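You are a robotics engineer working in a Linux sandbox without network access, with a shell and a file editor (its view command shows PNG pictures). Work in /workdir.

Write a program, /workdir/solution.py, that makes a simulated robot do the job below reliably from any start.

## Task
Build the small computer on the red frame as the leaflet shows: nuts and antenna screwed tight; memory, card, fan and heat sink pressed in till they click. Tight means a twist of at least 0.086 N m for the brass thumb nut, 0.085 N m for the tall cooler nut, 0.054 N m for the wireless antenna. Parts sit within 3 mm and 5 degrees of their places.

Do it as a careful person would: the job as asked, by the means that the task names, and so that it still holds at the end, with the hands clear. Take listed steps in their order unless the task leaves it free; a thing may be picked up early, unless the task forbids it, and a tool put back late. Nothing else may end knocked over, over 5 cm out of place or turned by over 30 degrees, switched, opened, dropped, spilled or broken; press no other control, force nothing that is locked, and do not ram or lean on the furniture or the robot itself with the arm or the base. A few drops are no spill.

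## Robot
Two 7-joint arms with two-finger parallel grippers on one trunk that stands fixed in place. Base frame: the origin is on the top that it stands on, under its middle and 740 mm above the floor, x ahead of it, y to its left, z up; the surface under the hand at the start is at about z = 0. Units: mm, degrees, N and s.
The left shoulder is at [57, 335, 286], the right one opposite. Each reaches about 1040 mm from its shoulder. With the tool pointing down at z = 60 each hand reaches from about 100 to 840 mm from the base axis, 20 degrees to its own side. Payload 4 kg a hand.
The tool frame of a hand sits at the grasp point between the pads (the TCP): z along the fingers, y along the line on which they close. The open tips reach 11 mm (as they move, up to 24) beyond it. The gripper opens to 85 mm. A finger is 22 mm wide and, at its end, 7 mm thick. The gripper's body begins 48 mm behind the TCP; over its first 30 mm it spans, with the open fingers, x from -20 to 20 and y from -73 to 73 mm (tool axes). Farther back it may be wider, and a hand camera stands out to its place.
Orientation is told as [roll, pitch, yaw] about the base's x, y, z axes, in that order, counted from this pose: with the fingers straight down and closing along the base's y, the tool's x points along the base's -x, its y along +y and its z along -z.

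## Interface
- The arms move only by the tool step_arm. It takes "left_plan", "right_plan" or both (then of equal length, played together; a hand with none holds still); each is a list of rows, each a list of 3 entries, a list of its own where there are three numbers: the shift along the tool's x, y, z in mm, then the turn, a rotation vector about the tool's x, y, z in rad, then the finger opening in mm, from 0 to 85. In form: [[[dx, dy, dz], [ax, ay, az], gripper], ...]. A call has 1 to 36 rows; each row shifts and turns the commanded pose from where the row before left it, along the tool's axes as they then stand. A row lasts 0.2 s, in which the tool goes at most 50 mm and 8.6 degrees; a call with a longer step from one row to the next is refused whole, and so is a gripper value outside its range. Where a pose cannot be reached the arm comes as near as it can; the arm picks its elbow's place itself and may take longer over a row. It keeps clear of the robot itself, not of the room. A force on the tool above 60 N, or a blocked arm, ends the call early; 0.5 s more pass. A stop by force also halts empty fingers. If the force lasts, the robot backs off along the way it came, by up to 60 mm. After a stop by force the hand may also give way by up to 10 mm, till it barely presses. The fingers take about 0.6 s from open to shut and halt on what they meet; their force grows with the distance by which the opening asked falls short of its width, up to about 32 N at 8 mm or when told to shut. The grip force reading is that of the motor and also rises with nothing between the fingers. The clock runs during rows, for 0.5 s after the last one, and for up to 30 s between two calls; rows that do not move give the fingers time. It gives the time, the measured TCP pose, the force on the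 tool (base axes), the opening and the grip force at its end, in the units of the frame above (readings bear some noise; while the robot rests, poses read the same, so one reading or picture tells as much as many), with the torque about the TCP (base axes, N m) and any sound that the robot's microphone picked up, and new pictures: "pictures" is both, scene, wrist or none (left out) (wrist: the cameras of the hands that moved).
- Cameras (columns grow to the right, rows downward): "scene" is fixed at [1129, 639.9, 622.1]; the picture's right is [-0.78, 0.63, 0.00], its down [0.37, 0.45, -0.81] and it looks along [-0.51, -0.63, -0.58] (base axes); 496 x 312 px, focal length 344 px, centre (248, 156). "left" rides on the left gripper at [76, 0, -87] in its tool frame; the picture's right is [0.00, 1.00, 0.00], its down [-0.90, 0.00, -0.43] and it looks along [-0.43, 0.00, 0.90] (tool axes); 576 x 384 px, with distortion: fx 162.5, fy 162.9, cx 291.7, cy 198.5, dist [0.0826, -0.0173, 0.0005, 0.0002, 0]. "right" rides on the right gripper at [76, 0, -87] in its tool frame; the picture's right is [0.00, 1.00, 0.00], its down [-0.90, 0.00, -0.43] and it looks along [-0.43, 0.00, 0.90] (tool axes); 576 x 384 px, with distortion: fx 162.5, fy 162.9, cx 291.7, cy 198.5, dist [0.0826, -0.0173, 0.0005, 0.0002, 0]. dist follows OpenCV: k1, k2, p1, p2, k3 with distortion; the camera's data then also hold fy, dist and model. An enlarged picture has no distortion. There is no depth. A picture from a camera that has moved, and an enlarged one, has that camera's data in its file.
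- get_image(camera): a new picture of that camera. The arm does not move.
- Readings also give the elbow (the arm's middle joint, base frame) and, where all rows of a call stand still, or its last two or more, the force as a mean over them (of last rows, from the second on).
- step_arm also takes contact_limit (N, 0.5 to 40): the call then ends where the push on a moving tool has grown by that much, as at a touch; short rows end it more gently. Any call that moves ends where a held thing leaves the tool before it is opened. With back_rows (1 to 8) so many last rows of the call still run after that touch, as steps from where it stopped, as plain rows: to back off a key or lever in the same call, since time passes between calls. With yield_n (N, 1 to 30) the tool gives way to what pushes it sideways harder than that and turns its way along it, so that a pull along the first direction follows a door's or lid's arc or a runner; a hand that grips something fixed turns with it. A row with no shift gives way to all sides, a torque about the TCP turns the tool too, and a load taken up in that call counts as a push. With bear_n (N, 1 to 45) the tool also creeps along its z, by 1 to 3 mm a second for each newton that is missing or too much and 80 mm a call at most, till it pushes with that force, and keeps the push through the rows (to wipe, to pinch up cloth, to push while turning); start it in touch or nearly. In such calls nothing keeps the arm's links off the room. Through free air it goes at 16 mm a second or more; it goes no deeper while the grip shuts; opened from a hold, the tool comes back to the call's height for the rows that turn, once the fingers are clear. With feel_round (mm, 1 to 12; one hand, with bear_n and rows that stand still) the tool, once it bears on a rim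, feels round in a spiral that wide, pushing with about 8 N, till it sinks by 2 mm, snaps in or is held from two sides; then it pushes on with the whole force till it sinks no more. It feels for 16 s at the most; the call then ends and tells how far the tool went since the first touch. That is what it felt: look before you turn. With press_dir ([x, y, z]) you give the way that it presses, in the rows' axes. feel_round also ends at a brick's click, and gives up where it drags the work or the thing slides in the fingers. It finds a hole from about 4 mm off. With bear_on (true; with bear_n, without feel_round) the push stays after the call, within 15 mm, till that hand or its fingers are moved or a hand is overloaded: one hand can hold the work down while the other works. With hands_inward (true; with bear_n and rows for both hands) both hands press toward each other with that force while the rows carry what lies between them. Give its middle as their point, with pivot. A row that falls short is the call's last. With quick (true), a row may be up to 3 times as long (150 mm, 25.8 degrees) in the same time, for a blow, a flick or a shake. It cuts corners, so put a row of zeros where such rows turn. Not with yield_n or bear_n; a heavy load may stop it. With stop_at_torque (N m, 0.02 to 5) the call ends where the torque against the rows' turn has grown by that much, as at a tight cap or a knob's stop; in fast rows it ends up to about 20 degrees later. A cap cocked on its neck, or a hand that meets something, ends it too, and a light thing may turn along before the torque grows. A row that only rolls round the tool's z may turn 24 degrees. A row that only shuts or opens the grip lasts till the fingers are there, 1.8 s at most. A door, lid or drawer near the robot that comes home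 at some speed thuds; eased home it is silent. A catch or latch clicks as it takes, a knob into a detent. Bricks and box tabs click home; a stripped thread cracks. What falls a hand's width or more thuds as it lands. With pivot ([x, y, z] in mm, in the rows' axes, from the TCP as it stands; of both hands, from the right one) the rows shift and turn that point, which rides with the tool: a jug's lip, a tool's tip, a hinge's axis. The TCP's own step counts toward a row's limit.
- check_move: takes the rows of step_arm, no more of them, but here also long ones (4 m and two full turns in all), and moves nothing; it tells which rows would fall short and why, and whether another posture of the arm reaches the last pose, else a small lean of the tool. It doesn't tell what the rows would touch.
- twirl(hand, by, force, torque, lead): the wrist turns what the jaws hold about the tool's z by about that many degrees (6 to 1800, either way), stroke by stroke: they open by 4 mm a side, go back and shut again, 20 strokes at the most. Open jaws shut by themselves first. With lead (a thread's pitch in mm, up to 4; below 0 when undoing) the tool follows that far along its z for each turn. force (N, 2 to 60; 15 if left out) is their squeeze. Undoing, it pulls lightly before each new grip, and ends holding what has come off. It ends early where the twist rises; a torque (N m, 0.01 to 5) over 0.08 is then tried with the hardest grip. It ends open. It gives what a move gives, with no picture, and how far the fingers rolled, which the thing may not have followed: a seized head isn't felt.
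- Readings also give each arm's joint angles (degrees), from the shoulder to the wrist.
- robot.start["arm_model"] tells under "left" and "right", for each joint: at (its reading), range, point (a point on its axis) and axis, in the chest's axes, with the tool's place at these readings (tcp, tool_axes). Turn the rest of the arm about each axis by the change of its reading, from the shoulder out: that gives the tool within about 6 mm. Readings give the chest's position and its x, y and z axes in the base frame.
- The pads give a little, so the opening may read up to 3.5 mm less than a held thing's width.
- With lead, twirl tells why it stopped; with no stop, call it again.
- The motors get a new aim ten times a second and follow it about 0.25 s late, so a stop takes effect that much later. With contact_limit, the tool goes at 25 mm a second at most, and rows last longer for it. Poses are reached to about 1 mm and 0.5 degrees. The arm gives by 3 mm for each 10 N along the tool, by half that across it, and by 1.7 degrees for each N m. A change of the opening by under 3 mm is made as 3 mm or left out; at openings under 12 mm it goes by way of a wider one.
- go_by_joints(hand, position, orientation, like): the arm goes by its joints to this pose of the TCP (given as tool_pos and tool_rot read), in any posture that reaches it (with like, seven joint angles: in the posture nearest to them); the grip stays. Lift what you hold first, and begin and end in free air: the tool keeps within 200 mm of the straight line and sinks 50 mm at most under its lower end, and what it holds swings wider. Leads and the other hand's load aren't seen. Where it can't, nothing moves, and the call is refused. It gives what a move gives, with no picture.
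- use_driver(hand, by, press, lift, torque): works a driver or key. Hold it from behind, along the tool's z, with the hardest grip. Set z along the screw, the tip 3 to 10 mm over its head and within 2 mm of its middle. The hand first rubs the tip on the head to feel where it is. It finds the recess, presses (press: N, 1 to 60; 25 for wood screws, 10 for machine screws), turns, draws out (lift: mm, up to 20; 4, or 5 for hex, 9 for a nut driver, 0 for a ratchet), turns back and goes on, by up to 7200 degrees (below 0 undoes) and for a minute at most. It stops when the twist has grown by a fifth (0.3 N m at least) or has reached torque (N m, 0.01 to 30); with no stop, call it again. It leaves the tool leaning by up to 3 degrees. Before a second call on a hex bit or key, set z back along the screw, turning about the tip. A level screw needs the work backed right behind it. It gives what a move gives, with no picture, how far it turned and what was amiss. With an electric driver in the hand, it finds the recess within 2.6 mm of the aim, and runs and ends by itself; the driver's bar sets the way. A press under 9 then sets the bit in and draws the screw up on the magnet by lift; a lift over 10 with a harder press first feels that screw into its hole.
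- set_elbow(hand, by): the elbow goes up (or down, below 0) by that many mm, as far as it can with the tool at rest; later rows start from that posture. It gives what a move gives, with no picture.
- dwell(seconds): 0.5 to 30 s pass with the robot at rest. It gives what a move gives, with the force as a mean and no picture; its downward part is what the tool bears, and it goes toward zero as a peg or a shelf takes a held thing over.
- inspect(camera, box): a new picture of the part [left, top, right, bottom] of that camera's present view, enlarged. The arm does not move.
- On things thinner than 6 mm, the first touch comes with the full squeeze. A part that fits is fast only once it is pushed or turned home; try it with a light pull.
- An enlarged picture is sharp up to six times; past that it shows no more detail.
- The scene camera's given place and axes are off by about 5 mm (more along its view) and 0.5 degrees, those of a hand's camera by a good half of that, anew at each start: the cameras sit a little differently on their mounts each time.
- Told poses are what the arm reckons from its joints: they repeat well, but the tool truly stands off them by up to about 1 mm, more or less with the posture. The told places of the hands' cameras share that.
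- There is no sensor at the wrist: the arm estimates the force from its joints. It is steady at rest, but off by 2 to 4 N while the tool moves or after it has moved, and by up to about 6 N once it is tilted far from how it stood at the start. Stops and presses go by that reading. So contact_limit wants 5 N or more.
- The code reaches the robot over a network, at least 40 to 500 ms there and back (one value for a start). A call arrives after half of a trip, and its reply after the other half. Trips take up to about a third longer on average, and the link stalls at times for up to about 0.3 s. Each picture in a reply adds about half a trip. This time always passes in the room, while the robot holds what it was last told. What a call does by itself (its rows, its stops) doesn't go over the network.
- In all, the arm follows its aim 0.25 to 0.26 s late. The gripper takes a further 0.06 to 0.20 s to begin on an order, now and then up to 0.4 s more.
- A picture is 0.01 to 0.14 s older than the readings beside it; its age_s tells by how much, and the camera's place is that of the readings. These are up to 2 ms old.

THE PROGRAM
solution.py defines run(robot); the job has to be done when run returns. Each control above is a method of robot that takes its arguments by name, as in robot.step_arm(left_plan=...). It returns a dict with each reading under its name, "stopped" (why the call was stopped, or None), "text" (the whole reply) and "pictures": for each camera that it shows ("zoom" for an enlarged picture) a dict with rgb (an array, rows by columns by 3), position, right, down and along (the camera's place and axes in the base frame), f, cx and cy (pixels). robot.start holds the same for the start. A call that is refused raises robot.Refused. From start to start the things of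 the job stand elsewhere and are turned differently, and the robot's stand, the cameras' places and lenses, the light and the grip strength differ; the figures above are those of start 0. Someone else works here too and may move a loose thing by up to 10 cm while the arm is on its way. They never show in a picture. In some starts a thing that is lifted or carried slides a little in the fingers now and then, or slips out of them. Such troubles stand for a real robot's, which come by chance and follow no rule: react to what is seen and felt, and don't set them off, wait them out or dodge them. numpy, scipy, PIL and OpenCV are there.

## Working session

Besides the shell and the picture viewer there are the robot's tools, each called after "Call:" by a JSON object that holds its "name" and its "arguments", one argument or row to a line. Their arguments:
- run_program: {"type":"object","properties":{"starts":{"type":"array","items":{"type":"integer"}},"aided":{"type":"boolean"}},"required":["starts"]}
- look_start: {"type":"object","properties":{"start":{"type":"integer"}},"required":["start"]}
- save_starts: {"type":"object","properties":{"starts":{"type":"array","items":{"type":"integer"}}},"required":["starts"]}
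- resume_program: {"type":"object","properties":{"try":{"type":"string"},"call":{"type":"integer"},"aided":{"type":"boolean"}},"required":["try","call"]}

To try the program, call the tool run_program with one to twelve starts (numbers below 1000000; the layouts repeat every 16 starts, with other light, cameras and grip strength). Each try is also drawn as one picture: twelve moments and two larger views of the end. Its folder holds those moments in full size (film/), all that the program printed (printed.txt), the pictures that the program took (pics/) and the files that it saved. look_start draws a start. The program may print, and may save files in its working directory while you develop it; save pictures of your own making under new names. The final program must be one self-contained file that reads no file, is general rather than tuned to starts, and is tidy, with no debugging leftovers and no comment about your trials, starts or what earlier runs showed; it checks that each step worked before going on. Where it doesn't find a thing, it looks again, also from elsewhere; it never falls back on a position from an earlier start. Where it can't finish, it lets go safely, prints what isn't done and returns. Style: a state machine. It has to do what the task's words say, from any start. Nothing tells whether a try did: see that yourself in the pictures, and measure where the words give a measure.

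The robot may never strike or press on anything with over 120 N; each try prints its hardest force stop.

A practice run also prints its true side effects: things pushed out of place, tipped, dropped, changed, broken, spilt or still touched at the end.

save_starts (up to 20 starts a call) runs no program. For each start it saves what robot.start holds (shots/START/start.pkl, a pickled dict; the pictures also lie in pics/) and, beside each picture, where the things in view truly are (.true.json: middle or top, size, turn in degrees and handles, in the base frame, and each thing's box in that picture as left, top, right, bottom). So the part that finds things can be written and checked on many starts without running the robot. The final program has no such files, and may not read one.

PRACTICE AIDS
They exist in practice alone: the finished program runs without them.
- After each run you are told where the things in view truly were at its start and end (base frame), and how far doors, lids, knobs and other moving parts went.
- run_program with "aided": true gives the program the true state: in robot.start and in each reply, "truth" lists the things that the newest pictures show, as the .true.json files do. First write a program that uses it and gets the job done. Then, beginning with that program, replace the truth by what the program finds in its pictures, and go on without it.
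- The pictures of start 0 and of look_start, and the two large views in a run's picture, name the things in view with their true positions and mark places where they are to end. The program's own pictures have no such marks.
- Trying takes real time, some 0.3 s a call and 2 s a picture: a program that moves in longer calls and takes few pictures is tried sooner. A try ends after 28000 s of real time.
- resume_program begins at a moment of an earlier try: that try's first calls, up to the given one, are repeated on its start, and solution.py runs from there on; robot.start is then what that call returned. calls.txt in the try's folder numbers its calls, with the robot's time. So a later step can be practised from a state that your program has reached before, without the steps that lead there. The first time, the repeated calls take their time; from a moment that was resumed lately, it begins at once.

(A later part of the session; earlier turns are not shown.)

```bash
cd /workdir && cat src/j_build.py
```

```text
# --------------------------------------------------------------------------
# The state machine.
# --------------------------------------------------------------------------

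class Builder:
    """Each state is a method that does one thing, checks it and returns the next state; a setback leads to recover()."""

    MOST_STATES = 600
    MOST_SETBACKS = 10      # in one step

    def __init__(self, robot):
        self.robot, self.bench = robot, Bench()
        self.crew = Crew(robot, self.bench)
        self.scout = Scout(robot, self.crew, self.bench)
        self.steps, self.arm = list(STEPS), self.crew.arms[0]
        self.part = self.leg = self.failed = None
        self.setbacks = self.turned = 0

    def run(self):
        state = self.prepare
        for _ in range(self.MOST_STATES):
            try:
                state = state()
            except (Trouble, self.robot.Refused) as trouble:
                state = self.set_back(state, trouble)
            if state is None:
                break
        self.finish()

    @property
    def step(self):
        return self.steps[0]

    def planner(self):
        return Planner(self.bench, self.crew, self.part, self.step)

    # -- finding the next part

    def prepare(self):
        for arm in self.crew.arms:
            arm.unwind()
        self.scout.find_frame()
        return self.survey

    def survey(self):
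        self.scout.survey()
        return self.choose

    def choose(self):
        if not self.steps:
            return None
        parts = [thing for thing in self.bench.loose if thing.kind is self.step.kind]
        if not parts:
            self.part = None
            raise Trouble('it is nowhere to be seen')
        seat = self.bench.seat(self.step)[:3, 3]
        self.part, self.turned = min(parts, key=lambda part: np.linalg.norm(part.middle - seat)), 0
        return self.locate

    def locate(self):
        if self.scout.locate(self.part):
            self.scout.check_neighbours(self.part)
            return self.pick
        self.bench.loose.remove(self.part)
        self.part = None
        raise Trouble('it is gone from where it was')

    # -- picking it up and taking it along

    def pick(self):
        part = self.part
        arm, part.pose, grip = self.planner().pick()
        self.arm = arm
        self.crew.travel(arm, arm.off(part.pose @ grip.poses[0], part), slack(grip.widths[0]))
        if not self.scout.confirm(part, arm.look_at(part.corners, 15)):
            raise Trouble('it is not where it was')
        goal = part.pose @ grip.poses[0]
        self.take(arm, grip, arm.off(goal, part), goal)
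        lifted = arm.within_reach(raised(arm.aim, 18), arm.REACH + 2)
        if arm.move(lifted, step=5, contact_limit=22):
            self.let_go(arm)
            raise Trouble('it does not come up')
        return self.carry

    def take(self, arm, grip, *way):
        """Brings the open fingers round the part and shuts them."""
        if arm.creep(*way) > 2.5:
            raise Trouble('the fingers met something')
        arm.grip(0)
        if not -4.5 < arm.opening - grip.widths[0] < 2.5:
            arm.grip(slack(max(grip.widths[0], arm.opening)))
            raise Trouble('the fingers did not shut on it')
        # The fingers centre and square the part across their faces; along them it stays where it was.
        arm.load = Load(self.part, grip, nudged(np.eye(4), gap(np.eye(4), inverse(arm.pose) @ way[-1]) * (1, 0, 1, 0, 1, 0)) @ inverse(grip.poses[0]))
        self.check_load(arm, arm.look_at(self.part.corners, 15))

    def check_load(self, arm, view):
        """Tells whether the part is still held as it was meant to be; if not, the grip is taken as it now is."""
        load = arm.load
        self.scout.follow(load, view)
        distance, angle = apart(inverse(load.pose), load.grip.poses[0])
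        if distance < 3 and angle < 4:
            return True
        load.grip = Grips(inverse(load.pose)[None], load.grip.widths, load.grip.costs)
        return False

    def carry(self):
        load = self.arm.load
        self.leg = self.planner().next_leg(self.arm, load.grip, 40 * (load.misses >= 2))
        return {'seat': self.line_up, 'rest': self.put_down, 'pass': self.pass_on}[self.leg.end]

    def put_down(self):
        arm, pose = self.arm, self.leg.pose
        self.crew.travel(arm, raised(pose, 14) @ inverse(arm.load.pose))
        if not self.check_load(arm, arm.look_at(self.part.corners, 15)):
            return self.carry
        arm.creep(raised(pose, -4) @ inverse(arm.load.pose))
        if self.part.pose[2, 3] > pose[2, 3] + 4:
            raise Trouble('something is in the way')
        self.let_go(arm)
        return self.locate

    def pass_on(self):
        giver, taker, part, grip = self.arm, self.crew.other(self.arm), self.part, self.leg.grip
        self.crew.travel(giver, self.leg.pose @ inverse(giver.load.pose))
        if not self.check_load(giver, giver.look_at(part.corners, 15)):
            return self.carry
        try:
            self.crew.cross(taker, part.pose @ grip.poses[0] @ shift(0, 0, -90), slack(grip.widths[0], 12))
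            taker.go(part.pose @ grip.poses[0] @ shift(0, 0, -40), step=20, rest=1)
            if not self.scout.confirm(part, taker.look_at(part.corners, 15), (1, 1, 1, 0.2, 0.2, 0.2)):
                raise Trouble('the other hand does not see it')
            goal = part.pose @ grip.poses[0]
            self.take(taker, grip, goal @ shift(0, 0, -35), goal)
        except Trouble:
            taker.load = None
            taker.grip(slack(grip.widths[0], 12))
            taker.move(taker.aim @ shift(0, 0, -90), step=20)
            raise
        width, giver.load, self.arm = giver.load.grip.widths[0], None, taker
        giver.grip(slack(width))
        giver.go(giver.aim @ shift(0, 0, -70), step=20)
        self.crew.park(giver)
        self.check_load(taker, taker.look_at(part.corners, 15))
        return self.carry

    def let_go(self, arm):
        width, arm.load = arm.load.grip.widths[0], None
        arm.grip(slack(width))
        arm.go(arm.off(arm.aim, self.part), step=12)

    # -- putting it in

    def holding(self, pose):
        """The tool's pose that puts the held part at this pose over its seat."""
        seat = self.bench.seat(self.step)
        twin = at_height(inverse(seat) @ self.leg.pose, 0)
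        return self.arm.within_reach(seat @ pose @ twin @ inverse(self.arm.load.pose), Arm.REACH + 3)

    def height(self):
        """How far the part is over its seat."""
        return self.part.pose[2, 3] - self.bench.seat(self.step)[2, 3]

    def line_up(self):
        arm, step, part = self.arm, self.step, self.part
        self.crew.travel(arm, self.holding(shift((step.mouth + 30) * Z)))
        for lower in (True, False):
            view = arm.look_at(np.vstack([part.corners, part.corners - self.height() * Z]), 40)
            if not self.check_load(arm, view):
                return self.carry
            if not self.scout.align([view], self.bench.seat(step)[:3, 3], self.bench.host(step)):
                raise Trouble('the frame is not where it was')
            if lower:
                arm.go(self.holding(shift((step.mouth + 5) * Z)), step=12, rest=2)
        return self.seat

    def seat(self):
        arm, step = self.arm, self.step
        arm.heard.clear()
        arm.load.misses += 1
        if step.snug:
            self.ease_in()
        else:
            arm.go(self.holding(shift((step.mouth + 2.5) * Z)), rest=1)
        arm.creep(self.holding(shift((step.rest - 3.5) * Z)), step=1.6)
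        lead_in = step.mouth - step.rest
        if self.height() > step.rest + min(0.5 * lead_in, 2.2):
            felt = arm.feel_round()
            if self.height() > step.rest + (min(0.85 * lead_in, 4) if felt else min(0.65 * lead_in, 3)):
                raise Trouble('it does not go in')
        if step.thread and self.height() < step.rest - 2.8:
            raise Trouble('it went down beside its thread')
        for force in (20, 25) if step.press_at else ():
            if not self.clicked:
                arm.push(force)
        self.let_go(arm)
        return self.mount if step.press_at and self.clicked else self.verify

    def ease_in(self):
        arm, relief = self.arm, self.bench.relief(self.part)
        ways = np.array([[self.holding(pose) for pose in self.step.easing(way)] for way in (1, -1)])
        deepest = ways[:, 20]
        way = ways[np.argmin(np.minimum(arm.effort(deepest), 20) + relief.cramp(deepest, np.repeat(arm.load.grip.widths, 2)))]
        arm.go(raised(way[0], 2), step=8, rest=1)
        if arm.move(*way, contact_limit=16):
            raise Trouble('it catches on the rim')

    @property
    def clicked(self):
        return any(re.search('snap|click', sound) for sound in self.arm.heard)

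    def verify(self):
        part, step = self.part, self.step
        views = self.scout.examine(part)
        if not self.scout.align(views, part.middle, self.bench.host(step)):
            raise Trouble('the frame is not where it was')
        if not self.scout.match(part, views):
            raise Trouble('it is not to be seen in its place')
        aside, over, angle = part.kind.offset(part.pose, self.bench.seat(step))
        if aside > 2.2 or over > step.rest + 2.2 or angle > (12 if step.thread else 3.5):
            raise Trouble(f'it sits {aside:.1f} mm aside, {over:.1f} mm high and {angle:.0f} degrees off')
        return self.screw if step.thread else self.press if step.press_at else self.mount

    def press(self):
        """Presses a part home from above with the shut fingers."""
        arm, part = self.arm, self.part
        poses = np.array([arm.aimed(carry(part.pose, self.step.press_at), tip_reach(0), roll) for roll in range(-120, 121, 30)])
        pose = poses[np.argmax(np.minimum(self.bench.relief(part).headroom(poses, hand_skin(0.0, 0.0), 3), 6) - arm.effort(poses))]
        self.crew.travel(arm, arm.within_reach(raised(pose, 14), arm.REACH + 2), 0)
        arm.heard.clear()
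        arm.creep(raised(pose, -6))
        for force in (24, 32, 42):
            if not self.clicked:
                arm.push(force)
        arm.go(raised(pose, 14))
        if not self.clicked:
            raise Trouble('it does not click')
        return self.mount

    def screw(self):
        """Runs a nut most of the way down in long strokes, and tightens it by feel."""
        step, thread, part = self.step, self.step.thread, self.part
        middle = (thread.tips + thread.top) / 2

        def grasp(arm, roll):
            return arm.aimed(carry(self.bench.seat(step), middle * Z), tip_reach(thread.width) - middle + thread.tips, roll)

        arm = self.arm = min(self.crew.arms, key=lambda arm: angle_between(grasp(arm, 0)[:3, 2], -Z) + 2 * (arm is not self.arm))
        self.crew.travel(arm, arm.off(grasp(arm, -100), part), slack(thread.width))
        if not self.scout.align([arm.look_at(part.corners, 45)], part.middle):
            raise Trouble('the frame is not where it was')
        if arm.creep(arm.off(grasp(arm, -100), part), grasp(arm, -100)) > 2.5:
            raise Trouble('the fingers met something')
        free_run = 360 * step.rest / thread.pitch - 350
        for _ in range(12):
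            degrees = min(160 - arm.roll, free_run - self.turned)
            if degrees > 20:
                self.turned += degrees
                arm.stroke(degrees, arm.roll + degrees + (160 if free_run - self.turned > 20 else 60), thread.width, thread.pitch)
        stops = 0
        for _ in range(6):
            arm.go(grasp(arm, arm.posture(arm.aim)[3]), step=5)
            self.turned += 1
            stops = (stops + 1) * arm.twirl(by=720, force=15, torque=thread.torque, lead=thread.pitch)
            if stops == 2:
                arm.go(arm.off(arm.aim, part), step=12)
                return self.mount
        raise Trouble('it does not get tight')

    def mount(self):
        part, step = self.part, self.steps.pop(0)
        seat = self.bench.seat(step)
        part.pose = seat if step.thread or step.press_at else at_height(part.shape.levelled(part.pose), seat[2, 3])
        self.bench.loose.remove(part)
        self.bench.mounted.append(part)
        self.part, self.setbacks = None, 0
        return self.choose

    # -- when something goes wrong

    def set_back(self, state, trouble):
        self.setbacks += 1
        print(f'{self.step.kind.name}, {state.__name__}: {trouble}')
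        if state != self.recover:
            self.failed = state
        if isinstance(trouble, Dropped):
            self.arm.load = None
            floor = self.bench.relief(self.part).heights(self.part.middle)
            self.part.pose = self.part.shape.rested(self.part.pose, float(floor))
        return self.recover if self.setbacks <= self.MOST_SETBACKS else None

    def recover(self):
        arm, failed = self.arm, self.failed
        if not arm.load and not arm.asked:
            arm.grip(slack(arm.opening))
        if failed in (self.line_up, self.seat, self.verify, self.press, self.screw):
            self.scout.check_frame(arm)
        if arm.load:
            return self.carry
        if failed == self.prepare:
            return self.prepare
        if self.part is None:
            return self.survey
        return self.screw if self.turned else self.locate

    def finish(self):
        """Puts down what is still held, takes the hands away and tells what isn't done."""
        for action in (self.unload, *(partial(self.crew.park, arm) for arm in (self.arm, self.crew.other(self.arm)))):
            try:
                action()
            except (Trouble, self.robot.Refused) as trouble:
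                print(f'while finishing: {trouble}')
        left = [step.kind.name for step in self.steps]
        print('Not done: ' + ', '.join(left) + '.' if left else 'The computer is built.')

    def unload(self):
        arm, part = self.arm, self.part
        if arm.load:
            points, room = self.bench.clearings
            free = self.bench.relief(part).heights(points, part.shape.radius) <= MAT_TOP
            spot = points[np.argmax(np.minimum(room, part.shape.radius + 30) * free - np.linalg.norm(points - part.middle, axis=1) / 50)]
            pose = part.shape.rested(shift(spot - part.middle) @ part.pose, spot[2])
            self.crew.travel(arm, arm.within_reach(raised(pose, 30) @ inverse(arm.load.pose)))
            arm.creep(raised(arm.aim, -45))
            self.let_go(arm)


def run(robot):
    Builder(robot).run()
```

```bash
cd /workdir && cat src/e_arm.py src/f_kinds.py
```

```text
# --------------------------------------------------------------------------
# The arms.
# --------------------------------------------------------------------------

class Trouble(Exception):
    """A step didn't work out."""


class Dropped(Trouble):
    """The held thing is no longer between the fingers."""


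@dataclass
class Load:
    """A part in a hand: the grip that was meant, its pose in the tool's frame, the marks that it showed when it was
    taken, and how often it has missed its seat since."""
    part: object
    grip: object
    pose: np.ndarray
    marks: np.ndarray = None
    misses: int = 0


class Arm:
    """One arm with its gripper and its camera."""

    UPPER, FORE, WRIST = 420.8, 314.4, 309.5    # shoulder to elbow, elbow to wrist, wrist to TCP
    REACH = 728.0                               # shoulder to wrist, with the elbow still a little bent
    GIVE = np.array([0.15, 0.15, 0.3])          # mm for each newton, along the tool's axes
    MOUNT = shift(76.35, 0, -87.25) @ turn(Y, -25.5) @ turn(Z, 90)      # the camera, as told, in the tool's frame

    def __init__(self, robot, name):
        self.robot, self.name = robot, name
        self.side = 1 if name == 'left' else -1
        start = robot.start
        self.shoulder = np.add(start['chest position'], start['arm_model'][name]['point'][1])
        self.heard, self.load, self.asked = [], None, 85.0
        self.lens, self.mount_error, self.tones = View(start['pictures'][name]), np.eye(4), None
        self.anchor, self.bias = np.zeros((2, 3))       # added to the places told of the camera and of the tool
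        self.note(start)
        self.resync()
        self.rest_pose = self.posed((400, 500 * self.side, 330), -Z, 0)

    # -- readings

    def note(self, reply):
        position, angles = reply[self.name + '_tool_pos'], reply[self.name + '_tool_rot']
        self.pose = shift(position + self.bias)
        self.pose[:3, :3] = Rotation.from_euler('xyz', angles, degrees=True).as_matrix() @ DOWNWARD[:3, :3]
        self.opening = reply[self.name + '_grip_width']
        self.force = np.array(reply[self.name + '_force'])
        self.roll = self.side * reply[self.name + '_joint angles'][6]
        self.time, self.said = reply['time'], reply['text']
        self.heard += re.findall(r'heard: (.*)', self.said)
        if self.load:
            self.load.part.pose = self.pose @ self.load.pose

    def resync(self):
        self.aim, self.samples = self.pose, 1

    # -- reach

    def limbs(self, poses):
        """Where the elbow, held up, and the wrist are."""
        wrist = poses[..., :3, 3] - self.WRIST * poses[..., :3, 2]
        stretch = np.linalg.norm(wrist - self.shoulder, axis=-1, keepdims=True)
        way = (wrist - self.shoulder) / stretch
        along = np.minimum((stretch ** 2 + self.FORE ** 2 - self.UPPER ** 2) / (2 * stretch), self.FORE)
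        return wrist - along * way + np.sqrt(np.maximum(self.FORE ** 2 - along ** 2, 0)) * unit(Z - way[..., 2:] * way), wrist

    def posture(self, poses):
        """The wrist's distance from the shoulder and the angles of its three joints; at a roll of 0 the camera is outermost."""
        elbow, wrist = self.limbs(poses)
        forearm, axis = unit(wrist - elbow), poses[..., :3, 2]
        hinge = unit(np.cross(forearm, axis))
        return (np.linalg.norm(wrist - self.shoulder, axis=-1), angle_about(forearm, unit(np.cross(Z, wrist - self.shoulder)), hinge),
                angle_between(forearm, axis), angle_about(axis, hinge, -poses[..., :3, 1]))

    def effort(self, poses, lift=0.0):
        """How awkward these poses are; infinite where the arm can't take them or rise from them by the lift."""
        stretch, twist, bend, roll = self.posture(raised(poses, lift))
        elbow, wrist = self.limbs(poses)
        able = ((stretch > 265) & (stretch <= self.REACH) & (np.abs(twist) < 110) & (bend > 12) & (bend < 110) & (np.abs(roll) < 150)
                & (self.side * wrist[..., 1] > -290) & (self.side * poses[..., 1, 3] > -300))
        excess = [(stretch - 700) / 40, (np.abs(roll) - 100) / 50, (40 - bend) / 25, (np.abs(twist) - 70) / 40]
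        return np.where(able, (np.maximum(excess, 0) ** 2).sum(0), np.inf)

    def posed(self, position, axis, roll):
        pose = axes_pose(position, np.cross(axis, np.subtract(position, self.shoulder)), axis)
        return pose @ turn(Z, roll - self.posture(pose)[3])

    def within_reach(self, pose, limit=REACH - 2):
        """The pose, leaning outward about the TCP as far as is needed to reach it."""
        leans = np.arange(0, 50, 0.5)[:, None] * unit(np.cross(pose[:3, 3] - self.shoulder, Z))
        wrists = pose[:3, 3] - self.WRIST * Rotation.from_rotvec(leans, degrees=True).apply(pose[:3, 2].copy())
        return nudged(pose, np.r_[0, 0, 0, leans[np.maximum(np.linalg.norm(wrists - self.shoulder, axis=1), limit).argmin()]])

    def aimed(self, point, back, roll):
        """The tool pointing at a point from so far back, as upright as the arm can hold it."""
        axis = self.within_reach(self.posed(point + back * Z, -Z, roll))[:3, 2]
        return self.posed(point - back * axis, axis, roll)

    def off(self, pose, part, spare=8.0):
        """The tool's pose, drawn up along its fingers' faces till their tips are over the part."""
        way = unit(Z - pose[2, 1] * pose[:3, 1])
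        lowest = carry(pose, box_corners(((-11, -20, 0), (11, 20, 25.5))))[:, 2].min()
        return self.within_reach(shift(way / way[2] * max(part.corners[:, 2].max() + spare - lowest, spare)) @ pose, self.REACH + 2)

    def sweep(self, start, end):
        """Poses from start to end, along which the hand rolls the way that its last joint allows."""
        first, last = self.posture(start)[3], self.posture(end)[3]
        first -= 360 * round((first - self.roll) / 360)
        count = 1 + int(max(abs(last - first) / 16, apart(start, end)[0] / 45, angle_between(start[:3, 2], end[:3, 2]) / 12))
        poses = []
        for share in np.arange(1, count) / count:
            between = start + share * (end - start)
            poses.append(self.within_reach(self.posed(between[:3, 3], unit(between[:3, 2]), first + share * (last - first))))
        return poses + [end]

    # -- moves

    def rows(self, poses, step):
        """Rows through the poses; a number among them is the fingers' opening from there on."""
        rows, here = [], self.aim
        for goal in poses:
            if np.ndim(goal) == 0:
                self.asked = float(goal)
                continue
            distance, angle = apart(here, goal)
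            count = int(np.ceil(max(distance / step, angle / 8.4) - 1e-4))
            stride = gap(here, goal) / max(count, 1)
            for _ in range(count):
                axes = here[:3, :3].T
                rows.append([(axes @ stride[:3]).tolist(), np.radians(axes @ stride[3:]).tolist(), self.asked])
                here = nudged(here, stride)
        return rows

    def rest_rows(self, count):
        return [[[0, 0, 0], [0, 0, 0], self.asked]] * count

    def roll_rows(self, degrees, advance=0.0):
        count = max(1, int(np.ceil(abs(degrees) / 23.5)))
        return [[[0, 0, advance / count], [0, 0, np.radians(degrees / count)], self.asked]] * count

    def play(self, rows, **options):
        """Runs rows; returns why they were cut short, or None."""
        for first in range(0, len(rows), 36):
            reply = self.robot.step_arm(**{self.name + '_plan': rows[first:first + 36]}, **options)
            self.note(reply)
            if reply['stopped']:
                self.resync()
            if self.load and ('left the tool' in self.said or self.opening < self.load.grip.widths[0] - 5):
                raise Dropped('it slipped out of the fingers')
            if reply['stopped']:
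                return reply['stopped']
        return None

    def move(self, *poses, step=46.0, rest=0, **options):
        """Goes through the poses in straight lines; returns why it was cut short, or None."""
        stopped = self.play(self.rows(poses, step) + self.rest_rows(rest), **options)
        distance, angle = apart(self.pose, poses[-1])
        if stopped or distance > 3 or angle > 2:
            self.resync()
        else:
            # The rows count from the commanded pose, which the readings show only to within the joints' play.
            self.samples = min(self.samples + 1, 3)
            self.aim = nudged(poses[-1], gap(poses[-1], self.pose) / self.samples)
        return stopped

    def go(self, *poses, **options):
        """A move through free air, which has to arrive."""
        stopped = self.move(*poses, **options)
        if not stopped and 3 < apart(self.pose, poses[-1])[0] < 30:
            stopped = self.move(poses[-1], step=15, rest=2)
        distance, angle = apart(self.pose, poses[-1])
        if stopped or distance > 6 or angle > 4:
            raise Trouble(f'the {self.name} arm did not arrive ({stopped or "out of reach"})')

    def creep(self, *poses, step=4.5):
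        """Goes slowly till it arrives or touches something; returns the way that is left."""
        if self.move(*poses, step=step, contact_limit=7) and apart(self.pose, poses[-1])[0] > 1.5:
            self.move(poses[-1], step=min(step, 3), contact_limit=9)
        return apart(self.pose, poses[-1])[0]

    def push(self, force, **options):
        """Pushes straight down with this force, from a touch, and lets up again; returns what the robot said of it."""
        stopped = self.play(self.rest_rows(10), bear_n=force, press_dir=(-self.pose[2, :3]).tolist(), **options)
        said = self.said
        self.resync()
        if not stopped:
            self.aim = self.pose @ shift(-force * self.GIVE * self.pose[2, :3])
            self.move(self.pose, step=3)
        return said

    def feel_round(self):
        """Lets what is held sink into an opening that it has just missed; tells whether it was felt to be in."""
        return 'held from two sides' in self.push(8, feel_round=3)

    def grip(self, opening):
        self.asked = float(np.clip(opening, 0, 85))
        self.play(self.rest_rows(3))

    def stroke(self, degrees, back, width, pitch):
        """Turns what is between the fingers, following its thread, lets go of it and rolls back."""
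        advance, self.asked = pitch * degrees / 360, width - 2
        rows = self.rest_rows(2) + self.roll_rows(degrees, advance) + self.rest_rows(2)
        self.asked = slack(width)
        stopped = self.play(rows + self.rest_rows(2) + self.roll_rows(-back, -advance) + self.rest_rows(1))
        self.resync()
        if stopped:
            raise Trouble(f'the turning was stopped ({stopped})')

    def twirl(self, **options):
        """Tells whether the twist rose to the torque that was asked for."""
        self.note(self.robot.twirl(hand=self.name, **options))
        self.resync()
        self.asked = min(self.opening, 85.0)
        return 'rose to the torque' in self.said

    def unwind(self):
        """Goes by the joints to a plain posture, elbow up, at the arm's own side."""
        goal = self.rest_pose
        angles = Rotation.from_matrix(goal[:3, :3] @ DOWNWARD[:3, :3]).as_euler('xyz', degrees=True)
        like = [-self.side * heading(goal[:3, 3] - self.shoulder), 10, 0, 90, 0, 80, 0]
        try:
            self.note(self.robot.go_by_joints(hand=self.name, position=goal[:3, 3].tolist(), orientation=angles.tolist(), like=like))
            self.resync()
        except self.robot.Refused:
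            self.go(*self.sweep(self.aim, goal))

    # -- pictures

    def look(self, box):
        picture = self.robot.inspect(camera=self.name, box=[round(v) for v in box])['pictures']['zoom']
        view = View({**picture, 'position': picture['position'] + self.anchor}, self.mount_error, self.tones, opening=self.opening)
        view.tool = view.told @ inverse(self.MOUNT)
        # The tool's readings stand a little off its camera's; they are brought into line with the pictures.
        miss = gap(self.pose, view.tool)[:3]
        self.bias, self.pose = self.bias + miss / 2, view.tool
        self.aim = shift(miss / 2) @ self.aim
        return view

    def look_at(self, points, margin=10.0):
        """An enlarged picture that takes in these points."""
        camera = self.pose @ self.MOUNT @ self.mount_error
        pixels = self.lens.project(np.atleast_2d(points), camera)
        size = np.array([self.lens.width, self.lens.height])
        spare = margin * self.lens.focal[0] / np.linalg.norm(np.mean(np.atleast_2d(points), 0) - camera[:3, 3])
        low, high = np.clip(pixels.min(0) - spare, 0, size), np.clip(pixels.max(0) + spare, 0, size)
        half = size * np.clip(((high - low) / size).max(), 1 / 6, 0.8) / 2
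        middle = np.clip((low + high) / 2, half, size - half)
        return self.look([*(middle - half), *(middle + half)])


# --------------------------------------------------------------------------
# The parts, the ways to hold them, and the leaflet's steps.
# --------------------------------------------------------------------------

UPRIGHT = np.eye(4)
ON_SIDES = (turn(X, 90), turn(X, -90), turn(Y, 90), turn(Y, -90))
UPSIDE_DOWN = turn(X, 180)


@dataclass
class Grips:
    """Poses of the tool in a part's frame, with the widths that they span and how poor a hold each gives."""
    poses: np.ndarray
    widths: np.ndarray
    costs: np.ndarray

    def __getitem__(self, chosen):
        chosen = np.atleast_1d(chosen)
        return Grips(self.poses[chosen], self.widths[chosen], self.costs[chosen])

    def __len__(self):
        return len(self.poses)


def slack(width, extra=8.0):
    """The opening with which the fingers pass by a part of this width."""
    return float(np.clip(width + extra, 14, 85))


@dataclass
class Pinch:
    """Two opposite faces of a box on a part, and places between them for the finger tips."""
    axis: int
    box: tuple
    tips: tuple
    step: float = 5.0

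    def grips(self, shape):
        low, high = np.transpose(self.box)
        closing, width = np.eye(3)[self.axis], high[self.axis] - low[self.axis]
        first = np.eye(3)[(self.axis + 1) % 3]
        tips = list(self.tips)
        tips.insert(self.axis, [(low + high)[self.axis] / 2])
        poses = np.array([axes_pose(tip, closing, carry(turn(closing, angle), first)) @ shift(0, 0, -tip_reach(width))
                          for tip in itertools.product(*tips) for angle in np.arange(0, 360, self.step)])

        size = np.delete(high - low, self.axis)
        counts = np.insert(np.clip(size // 1.5, 8, 40).astype(int), self.axis, 1)
        face = list(itertools.product(*(np.linspace(a, b, 2 * count + 1)[1::2] for a, b, count in zip(low, high, counts))))
        x, z = (np.float32(inverse(poses)[:, axis]) @ np.float32(np.c_[face, np.ones(len(face))]).T for axis in (0, 2))
        covered = (np.abs(x) < 11) & (np.abs(z - np.float32(tip_reach(width) - 19)) < 18.2)
        share = np.minimum(covered.mean(1) * size.prod() / min(0.8 * size.prod(), 15 * min(size.min(), 18)), 1)
        poses, share = poses[share > 0.45], share[share > 0.45]

        hand = np.vstack([points for points, _ in hand_skin(width + 1, width + 1)])
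        free = ~within(poses, hand, shape.solids) & ~within(inverse(poses), shape.points[::3], hand_solids(slack(width))[6:], 3)
        poses, share = poses[free], share[free]
        costs = 5 * (1 - share) ** 2 + np.abs(carry(inverse(poses), shape.middle)[:, 0]) / 25
        return np.concatenate([poses, poses @ turn(Z, 180)]), np.full(2 * len(poses), width), np.tile(costs, 2)


@dataclass(eq=False)
class Kind:
    name: str
    shape: Shape
    turns: int                          # in so many places round its z it looks the same; 0: in all
    pinches: tuple
    rests: tuple = (UPRIGHT,)           # the stances in which it stays where it is put down
    levels: tuple = (MAT_TOP / 2,)      # about how high its foot may be at the start
    holder: Shape = None                # what it stands in or on at the start
    topples: bool = False               # whether it is likely to be found lying

    @cached_property
    def grips(self):
        return Grips(*(np.concatenate(column) for column in zip(*(pinch.grips(self.shape) for pinch in self.pinches))))

    @property
    def stances(self):
        """All the ways in which it can lie."""
        sides = {0: ON_SIDES[:1], 1: ON_SIDES, 2: ON_SIDES[::2], 4: ON_SIDES[:1]}[self.turns]
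        return (UPRIGHT, UPSIDE_DOWN) + sides

    def twins(self, pose, count=24):
        """The poses that can't be told from this one."""
        if self.turns:
            return np.array([pose @ turn(Z, 360 * k / self.turns) for k in range(self.turns)])
        return np.array([pose @ turn(Z, heading(pose[2]) + 360 * k / count) for k in range(count)])

    def offset(self, pose, place):
        """How far a pose is from a place: sideways, upward, and in degrees."""
        step = carry(inverse(place), carry(pose, self.shape.middle * (1, 1, 0))) - self.shape.middle * (1, 1, 0)
        angle = min(apart(twin, place)[1] for twin in self.twins(pose)) if self.turns else angle_between(pose[:3, 2], place[:3, 2])
        return np.linalg.norm(step[:2]), step[2], angle


def barrel(radius, zs, tips):
    """The pinch across a round part."""
    return Pinch(1, ((-1, 1), (-radius, radius), zs), (np.arange(-4.5, 5, 1.5), tips))


LYING = (UPRIGHT, turn(Y, 90))
MOTHERBOARD = Kind('motherboard', BOARD, 1, (
    Pinch(1, (span(-2.5, 74), span(-74, 22), (1.6, 31.4)), ((0,), (11,))),), levels=(26,), holder=holder_shape(160, 130, 20, -20))
THUMB_NUT = Kind('brass thumb nut', thumb_nut_shape(), 0, (barrel(7.4, (4, 16), (3.5, 5, 6.5, 8, 9.5)),), LYING, (0, MAT_TOP), topples=True)
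HEAT_SINK = Kind('heat sink', heat_sink_shape(), 2, tuple(
    Pinch(axis, ((-11, 11), (-11, 11), (0, 17)), ((-6, -3, 0, 3, 6), (3, 5, 7, 9, 11))) for axis in (0, 1)))
PROCESSOR = Kind('processor', processor_shape(), 1, tuple(
    Pinch(axis, ((-half, half), (-half, half), zs), ((0,), tips))
    for axis in (0, 1) for half, zs, tips in ((17.5, (1.4, 6), (2.6,)), (20, (0, 1.4), (-3, 4)))),
    levels=(MAT_TOP / 2, 16), holder=holder_shape(30, 30, 10, -10))
COOLER = Kind('cooler', cooler_shape(), 2, (
    Pinch(1, ((-27, 27), (-27, 27), (0, 26)), ((-12, 0, 12), (6, 10, 14, 18))),
    Pinch(2, ((-27, 27), (-27, 27), (0, 26)), ((0,), (-10, 10)), 15)))
TALL_NUT = Kind('tall cooler nut', tall_nut_shape(), 0, (barrel(7, (20.3, 36), (12, 17, 22, 24.5, 27)),), LYING)
FAN = Kind('fan', fan_shape(), 4, (
    Pinch(1, ((-25, 25), (-25, 25), (0, 15)), ((-8, 0, 8), (2, 4, 6, 7.5, 9, 11, 13))),
    Pinch(2, ((-25, 25), (-25, 25), (0, 15)), ((-8, 8), (-14, 14)), 15)))
MEMORY = Kind('memory module', memory_shape(), 1, (
    Pinch(1, ((-66.5, 66.5), (-3.3, 3.3), (6, 37.2)), ((-15, 0, 15), (20, 23, 26))),
    Pinch(2, ((-64, 64), (-3, 3), (0, 37.2)), ((-45, -30, 0, 30, 45), (-2.5, 0, 2.5)))),
    ON_SIDES[:2], holder=holder_shape(143, 13, 12))
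ANTENNA = Kind('antenna', antenna_shape(), 0, (barrel(6, (0, 31), (8, 12, 16, 20)),), LYING)
CARD = Kind('graphics card', card_shape(), 1, (
    Pinch(0, ((-8, 8), (-66, 66), (8, 60.7)), ((-12, 0, 12), (38, 44))),
    Pinch(2, ((-8, -2), (-41, 41), (0, 64)), ((-6, -3, 0, 4), (-32, 0, 32)))), ON_SIDES[2:], holder=holder_shape(30.5, 114, 7.3), topples=True)
DRIVE = Kind('drive', drive_shape(), 2, (
    Pinch(0, ((-3.3, 3.3), (-34.7, 34.7), (0, 99.8)), ((0,), (74, 80))),
    Pinch(1, ((-3.3, 3.3), (-34.7, 34.7), (0, 99.8)), ((-2.8, 0, 2.8), (30, 50, 74, 80)))),
    ON_SIDES[2:3], holder=holder_shape(15, 77, 14))
SUPPLY = Kind('power supply', supply_shape(), 2, (
    Pinch(1, ((-49.6, 49.6), (-27, 27), (0, 39.6)), ((-20, 0, 20), (12, 18, 26))),
    Pinch(2, ((-49.6, 49.6), (-27, 27), (0, 39.6)), ((-20, 0, 20), (-8, 8)), 15)))

# The big ones come first: what has been found is left out of the search for the rest.
KINDS = (MOTHERBOARD, SUPPLY, CARD, DRIVE, MEMORY, COOLER, FAN, PROCESSOR, HEAT_SINK, THUMB_NUT, TALL_NUT, ANTENNA)


@dataclass
class Thread:
    pitch: float
    torque: float       # asked of the wrist, somewhat over what counts as tight
    width: float        # where the fingers turn it
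    tips: float         # how far over its seat the finger tips stay
    top: float          # where the stretch that they touch ends


@dataclass
class Step:
    kind: Kind
    host: Kind          # the part that takes it; None for the frame
    seat: tuple         # its place on the host
    mouth: float        # how far over its seat it first meets the host
    rest: float = 0.0   # how far over its seat it stays before it is pressed or screwed home
    press_at: tuple = None
    thread: Thread = None
    snug: bool = False  # whether its bay leaves it next to no play lengthwise

    def easing(self, way):
        """Poses over the seat by which a snug part dips one end into its bay, sets it against the wall there and comes
        level. It sways all the while, so as not to come to rest on the rim."""
        sizes = np.ptp(self.kind.shape.bounds, axis=0)[:2]
        along, tilt = way * np.eye(3)[sizes.argmax()], np.degrees(8 / sizes.max())
        across, end = np.cross(Z, along), along * sizes.max() / 2
        stages = np.array([(0, -1.5, -2.5, tilt), (17, 4.5, -2.5, tilt), (20, 4.5, 1.5, tilt), (33, 4.5, 1.5, 0), (34, 5, 0.5, 0)])
        depths, pushes, tilts = (np.interp(range(35), stages[:, 0], column) for column in stages.T[1:])
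        return [shift(end + (self.mouth - depth) * Z + push * along + np.sin(k * np.pi / 2) * across) @ turn(across, tilt) @ shift(-end)
                for k, (depth, push, tilt) in enumerate(zip(depths, pushes, tilts))]


STEPS = (
    Step(MOTHERBOARD, None, (0, 0, BOARD_SEAT), 11.5),
    *(Step(THUMB_NUT, None, (x, y, BOARD_SEAT + 1.6), 9.5, 4.3, thread=Thread(0.7, 0.12, 14.8, 7.5, 16)) for x, y in POSTS[:2]),
    Step(HEAT_SINK, MOTHERBOARD, (36.2, -40, 1.9), 4.5, 1.0, press_at=(0, 0, 17)),
    Step(PROCESSOR, MOTHERBOARD, (-25, -5, 4.6), 3.0),
    Step(COOLER, MOTHERBOARD, (-25, -5, 10.5), 17.0),
    *(Step(TALL_NUT, MOTHERBOARD, (x, -5, 12.8), 13.5, 4.9, thread=Thread(0.7, 0.12, 14, 25.5, 36)) for x in (15, -65)),
    Step(FAN, COOLER, (0, 0, 22.0), 4.5, 1.0, press_at=(0, 0, 15)),
    *(Step(MEMORY, MOTHERBOARD, (-12.9, y, 2.0), 7.0, 2.5, press_at=(0, 0, 37.2)) for y in (45.9, 69.9)),
    Step(ANTENNA, MOTHERBOARD, (-30.3, -74.6, 31.6), 8.0, 3.7, thread=Thread(1.3, 0.082, 12, 14, 31)),
    Step(CARD, MOTHERBOARD, (67, -10, 2.0), 7.5, 1.2, press_at=(-5, 0, 64)),
    *(Step(DRIVE, None, (x, 148, PLATE_TOP), 20.5, snug=True) for x in (82, 42)),
    Step(SUPPLY, None, (-42, 148, PLATE_TOP), 8.0, snug=True),
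)
```

```bash
cd /workdir && cat src/g_plan.py
```

```text
# --------------------------------------------------------------------------
# What stands where on the bench, and how a part gets to its seat.
# --------------------------------------------------------------------------

@dataclass(eq=False)
class Thing:
    shape: Shape
    pose: np.ndarray
    kind: Kind = None
    holder: object = None
    examined: bool = False

    @property
    def middle(self):
        return carry(self.pose, self.shape.middle)

    @property
    def corners(self):
        return carry(self.pose, box_corners(self.shape.bounds))

    @property
    def core(self):
        """A few points well inside it."""
        return np.vstack([self.middle, self.middle + 0.4 * (self.corners - self.middle)])


@dataclass
class Bench:
    frame: Thing = None
    mat: Thing = None
    clearings: tuple = ()
    fixtures: list = field(default_factory=list)
    loose: list = field(default_factory=list)
    mounted: list = field(default_factory=list)

    def things(self, *without):
        return [thing for thing in [self.frame, *self.fixtures, *self.loose, *self.mounted] if thing and thing not in without]

    def hiding(self, *without):
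        """The things as the cameras' code takes them."""
        return [(thing.shape, thing.pose) for thing in self.things(*without)]

    def host(self, step):
        return next(thing for thing in [self.frame, *self.mounted] if thing.kind is step.host)

    def seat(self, step):
        host = self.host(step).pose
        return shift(carry(host, step.seat)) @ turn(Z, heading(host[:3, 0]))

    def move_frame(self, change):
        for thing in [self.frame, *self.mounted]:
            thing.pose = change @ thing.pose

    def missing(self, kind):
        return sum(step.kind is kind for step in STEPS) - sum(thing.kind is kind for thing in self.things())

    @property
    def complete(self):
        return not any(self.missing(kind) for kind in KINDS)

    def relief(self, *without):
        return Relief(self.things(*without) + [self.mat] * bool(self.mat))


class Relief:
    """How high things stand over each square millimetre of the table."""

    CORNER, SIZE = np.array([100, -650]), (1300, 900)

    def __init__(self, things):
        self.maps = {0: np.zeros(self.SIZE, np.uint16)}     # in tenths of a millimetre
        boxes = [carry(thing.pose, box_corners(box)) for thing in things for box in thing.shape.solids]
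        for corners in sorted(boxes, key=lambda corners: corners[:, 2].max()):
            outline = cv2.convexHull(((corners[:, :2] - self.CORNER) * 16).round().astype(np.int32))
            cv2.fillConvexPoly(self.maps[0], outline, float(10 * corners[:, 2].max()), shift=4)

    def heights(self, points, radius=0):
        """The greatest height within the radius of each point."""
        radius = round(radius)
        if radius not in self.maps:
            shape = cv2.MORPH_ELLIPSE if radius < 10 else cv2.MORPH_RECT
            self.maps[radius] = cv2.dilate(self.maps[0], cv2.getStructuringElement(shape, (2 * radius + 1,) * 2))
        columns, rows = ((points[..., k] - self.CORNER[k] + 0.5).astype(int).clip(0, self.SIZE[1 - k] - 1) for k in range(2))
        return self.maps[radius][rows, columns] / 10

    def headroom(self, poses, groups, margin=0.0):
        """For each pose, how far its groups of points stay over all that is within the margin of them."""
        room = np.full(len(poses), np.inf)
        for points, radius in groups:
            placed = carry(poses, points)
            over = placed[..., 2] - self.heights(placed, radius + margin)
            room = np.minimum(room, over.min(1) - (radius - 1.2) / 2)
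        return room

    def cramp(self, tools, widths):
        """How little room the hand has at these poses, to shut on these widths; infinite where it has none."""
        costs = np.full(len(tools), np.inf)
        for width in np.unique(widths):
            hand, free = hand_skin(slack(width), width), np.flatnonzero(widths == width)
            for group in ((hand[0][0][::23], 1.2), *hand[::-1]):
                free = free[self.headroom(tools[free], [group]) > 0.2]
            costs[free] = np.clip(1 - self.headroom(tools[free], hand, 2) / 1.5, 0, 1.3)
        return costs

    def passes(self, arm, poses):
        """Whether the upper arm and the forearm stay clear."""
        elbow, wrist = arm.limbs(poses)
        points = np.array([a + share * (b - a) for a, b in ((arm.shoulder, elbow), (elbow, wrist)) for share in (0.35, 0.55, 0.75, 1)])
        return (points[..., 2] - self.heights(points, 40)).min(0) > 50


@dataclass
class Leg:
    """Where a held part goes next: to its seat, to a rest on the bench, or into the other hand."""
    end: str
    pose: np.ndarray
    grip: Grips = None


def tilts(poses, grips, most_lean=65.0, most_slant=38.0):
    """For each pose of a part and each grip, the cost of the tool's lean and of the slant of its fingers' line."""
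    leans = np.degrees(np.arccos(np.clip(-poses[:, 2, :3] @ grips.poses[:, :3, 2].T, -1, 1)))
    slants = np.degrees(np.arcsin(np.abs(poses[:, 2, :3] @ grips.poses[:, :3, 1].T).clip(0, 1)))
    return np.where((leans <= most_lean) & (slants <= most_slant), (leans / 25) ** 2 + (slants / 15) ** 2, np.inf)


def strain(relief, arm, poses, grips, lift, costs, enough=np.inf):
    """Adds to such a table what the arm's reach and the room for the hand cost, from the cheapest entries on, till enough remain."""
    rows, columns = np.nonzero(np.isfinite(costs))
    tools, table = poses[rows] @ grips.poses[columns], np.full(costs.shape, np.inf)
    costs = costs[rows, columns] + (np.where(relief.passes(arm, tools), arm.effort(tools, lift), np.inf) if arm else 0)
    order = np.argsort(costs)[:np.isfinite(costs).sum()]
    for chosen in np.array_split(order, len(order) // 150 + 1):
        table[rows[chosen], columns[chosen]] = costs[chosen] + relief.cramp(tools[chosen], grips.widths[columns[chosen]])
        if np.isfinite(table).sum() >= enough:
            break
    return table


class Planner:
    """Weighs the ways of getting one part to its seat: in one go, by way of the bench, or from hand to hand."""

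    DETOUR, MOST_LEGS = 4.0, 3
    MEETING = np.array([520.0, 0.0, 220.0])

    def __init__(self, bench, crew, part, step):
        self.bench, self.crew, self.part, self.step = bench, crew, part, step
        self.kind, self.grips = part.kind, part.kind.grips
        self.relief = bench.relief(part)
        self.memo = {}

    def bearable(self, cost, legs):
        """Whether a way of so many legs is good enough not to look for longer ones."""
        return cost < (np.inf if legs == self.MOST_LEGS else 2 + (self.DETOUR + 2) * legs)

    def pick(self):
        """The arm that is to pick the part up, the twin of the part's pose that its grip refers to, and that grip."""
        for legs in range(1, self.MOST_LEGS + 1):
            cost, arm, twin, grip = self.pickup(self.part.pose, legs)
            if self.bearable(cost, legs):
                return arm, twin, grip
        raise Trouble('there is no way to take it to its place')

    def next_leg(self, arm, grip, doubt=0.0):
        """Where the part goes next from this grip; the doubt is added to the cost of going straight to the seat."""
        for legs in range(1, self.MOST_LEGS + 1):
            costs = {'seat': self.at_seat(arm, grip).min() + doubt, 'rest': self.by_rest(grip, legs).min(),
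                     'pass': self.by_pass(arm, grip, legs)[0].min()}
            if self.bearable(min(costs.values()), legs):
                end = min(costs, key=costs.get)
                if end == 'seat':
                    return Leg(end, self.seats[self.at_seat(arm, grip).argmin()])
                if end == 'rest':
                    return self.resting(arm, grip, self.kind.rests[self.by_rest(grip, legs).argmin()], legs - 1)
                costs, poses, takers = self.by_pass(arm, grip, legs)
                return Leg(end, poses[0, costs.argmin()], takers[costs.argmin()])
        raise Trouble('it cannot be put anywhere as it is held')

    def pickup(self, pose, legs):
        """The best way of picking the part up from this pose: its cost, the arm, the pose's twin and the grip."""
        twins, ways = self.kind.twins(pose), []
        for arm in self.crew.arms:
            costs = tilts(twins, self.grips) + self.holding(arm, legs) + 0.7 * (arm is not self.crew.nearest(pose[:3, 3]))
            table = strain(self.relief, arm, twins, self.grips, 16, costs, 200)
            twin, grip = np.unravel_index(table.argmin(), table.shape)
            ways.append((table.min(), arm, twins[twin], self.grips[grip]))
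        return min(ways, key=lambda way: way[0])

    def holding(self, arm, legs):
        """The cost of getting to the seat in at most so many legs from each of the part's grips."""
        if (arm, legs) not in self.memo:
            if legs == 1:
                costs = self.at_seat(arm, self.grips).min(0) + self.grips.costs
            else:
                costs = np.minimum(self.holding(arm, legs - 1), self.by_rest(self.grips, legs).min(0) + self.grips.costs)
                if self.passable:
                    twins = self.kind.twins(self.part.pose)
                    givers = self.shortlist(strain(self.relief, arm, twins, self.grips, 16, tilts(twins, self.grips) + self.grips.costs).min(0))
                    passed = self.by_pass(arm, self.grips[givers], legs)[0].min(1, initial=np.inf)
                    costs[givers] = np.minimum(costs[givers], passed + self.grips.costs[givers])
            self.memo[arm, legs] = costs
        return self.memo[arm, legs]

    # -- straight to the seat

    @cached_property
    def seats(self):
        return self.kind.twins(raised(self.bench.seat(self.step), self.step.rest * bool(self.step.thread)))

    def at_seat(self, arm, grips):
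        costs = tilts(self.seats, grips, 51 if self.step.thread else 36)
        if self.step.press_at:
            costs += np.linalg.norm((carry(grips.poses, (0, 0, 20)) - self.step.press_at)[:, :2], axis=1) / 12
        return strain(self.relief, arm, self.seats, grips, self.step.mouth + 6, costs)

    # -- by way of the bench

    def grounded(self, grips):
        """The cost of each grip on the part when it rests on open ground, for each way in which it can."""
        if grips is not self.grips or 'grounded' not in self.memo:
            twins = [self.kind.twins(self.kind.shape.rested(stance, 0), 2) for stance in self.kind.rests]
            costs = np.array([strain(Relief([]), None, poses, grips, 0, tilts(poses, grips, most_slant=8)).min(0) for poses in twins])
            if grips is not self.grips:
                return costs
            self.memo['grounded'] = costs
        return self.memo['grounded']

    def by_rest(self, grips, legs):
        if legs == 1:
            return np.full((1, len(grips)), np.inf)
        again = np.min([(self.grounded(self.grips) + self.holding(arm, legs - 1)).min(1) for arm in self.crew.arms], 0)
        return self.grounded(grips) + again[:, None] + self.DETOUR

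    def spots(self):
        """A few open places where the part could be put down, each with its cost."""
        points, room = self.bench.clearings
        reach = self.kind.shape.radius + 6
        crowding = sum(np.clip(self.relief.heights(points[:, None] + circle(radius, 0, 24), 8) - 0.4 * radius, 0, 25).mean(1)
                       for radius in (25, 45, 70, 100, 140))
        costs = crowding / 5 + np.linalg.norm(points - self.part.middle, axis=1) / 400 + 0.5 * (points[:, 2] < MAT_TOP)
        costs[(room < reach) | (self.relief.heights(points, reach) > MAT_TOP + 1)] = np.inf
        for _ in range(10):
            if np.isfinite(costs).any():
                yield points[costs.argmin()], costs.min()
                costs[np.linalg.norm(points - points[costs.argmin()], axis=1) < 90] = np.inf

    def resting(self, arm, grip, stance, legs=0):
        """The leg that puts the part down in this stance, where it can be taken on in so many more."""
        shape, best = self.kind.shape, (np.inf, None)
        turned = np.concatenate([self.kind.twins(turn(Z, yaw) @ stance, 2) for yaw in range(0, 360, 15)])
        for spot, cost in self.spots():
            poses = np.array([shape.rested(shift(spot - carry(pose, shape.middle)) @ pose, spot[2]) for pose in turned])
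            costs = cost + strain(self.relief, arm, poses, grip, 30, tilts(poses, grip, most_slant=8))[:, 0]
            for number in np.argsort(costs)[:12:4 if stance is not UPRIGHT else 12]:
                if costs[number] < best[0]:
                    total = costs[number] + (self.pickup(poses[number], legs)[0] if legs else 0)
                    best = min(best, (total, poses[number]), key=lambda way: way[0])
        if best[1] is None:
            raise Trouble('there is no room to put it down')
        return Leg('rest', best[1])

    # -- from hand to hand

    @property
    def passable(self):
        return self.kind.turns and self.kind.shape.radius > 22

    def shortlist(self, costs, count=30):
        """The cheapest grips that are unlike each other."""
        poses, kept = self.grips.poses, []
        free = np.isfinite(costs)
        for best in np.argsort(costs):
            if free[best] and len(kept) < count:
                kept.append(best)
                free &= (np.linalg.norm(poses[:, :3, 3] - poses[best, :3, 3], axis=1) > 9) | ((poses * poses[best])[:, :3, :3].sum((1, 2)) < 2.96)
        return np.array(kept, int)

    def by_pass(self, giver, given, legs):
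        """For each given grip and each of a few for the other hand: the cost, and the pose in which the part is passed; also those few."""
        if legs == 1 or not self.passable:
            return np.full((len(given), 1), np.inf), None, None
        taker = self.crew.other(giver)
        takers = self.shortlist(self.holding(taker, legs - 1))
        if not len(takers):
            return np.full((len(given), 1), np.inf), None, None
        taken = self.grips[takers]
        first, second = np.broadcast_arrays(given.poses[:, None], taken.poses[None])
        across = unit(second[..., :3, 2] - first[..., :3, 2] + 1e-6) * giver.side
        ahead = first[..., :3, 2] + second[..., :3, 2] + 1e-3 * first[..., :3, 0]
        ahead = unit(ahead - dot(ahead, across)[..., None] * across)
        upright = np.tile(np.eye(4), (*ahead.shape[:2], 1, 1))
        upright[..., :3, :3] = np.stack([np.cross(across, -ahead), across, -ahead], -2)
        upright[..., :3, 3] = -(upright[..., :3, :3] @ (first + second)[..., :3, 3:])[..., 0] / 2
        poses = np.array([shift(self.MEETING) @ turn(Y, -pitch) @ upright for pitch in (0, 20, 40, 60, 80)])
        costs = giver.effort(poses @ first) + taker.effort(poses @ second) + taker.effort(poses @ second @ shift(0, 0, -90))
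        costs[:, angle_between(first[..., :3, 2], second[..., :3, 2]) < 75] = np.inf
        poses, costs = np.take_along_axis(poses, costs.argmin(0)[None, ..., None, None], 0)[0], costs.min(0)
        for width in np.unique(taken.widths):
            points = np.vstack([skin(boxes, 11) for boxes in finger_solids(slack(width, 12), width)] + [skin(PALM, 16), skin(CUFF, 32)])
            for row, (pose, held) in enumerate(zip(given.poses, given.widths)):
                chosen = np.flatnonzero(np.isfinite(costs[row]) & (taken.widths == width))
                near = [within(inverse(pose) @ taken.poses[chosen], points, hand_solids(slack(held)), margin) for margin in (6, 14)]
                costs[row, chosen] += np.where(near[0], np.inf, 1.5 * near[1])
        return costs + self.holding(taker, legs - 1)[takers] + self.DETOUR, poses, taken
```

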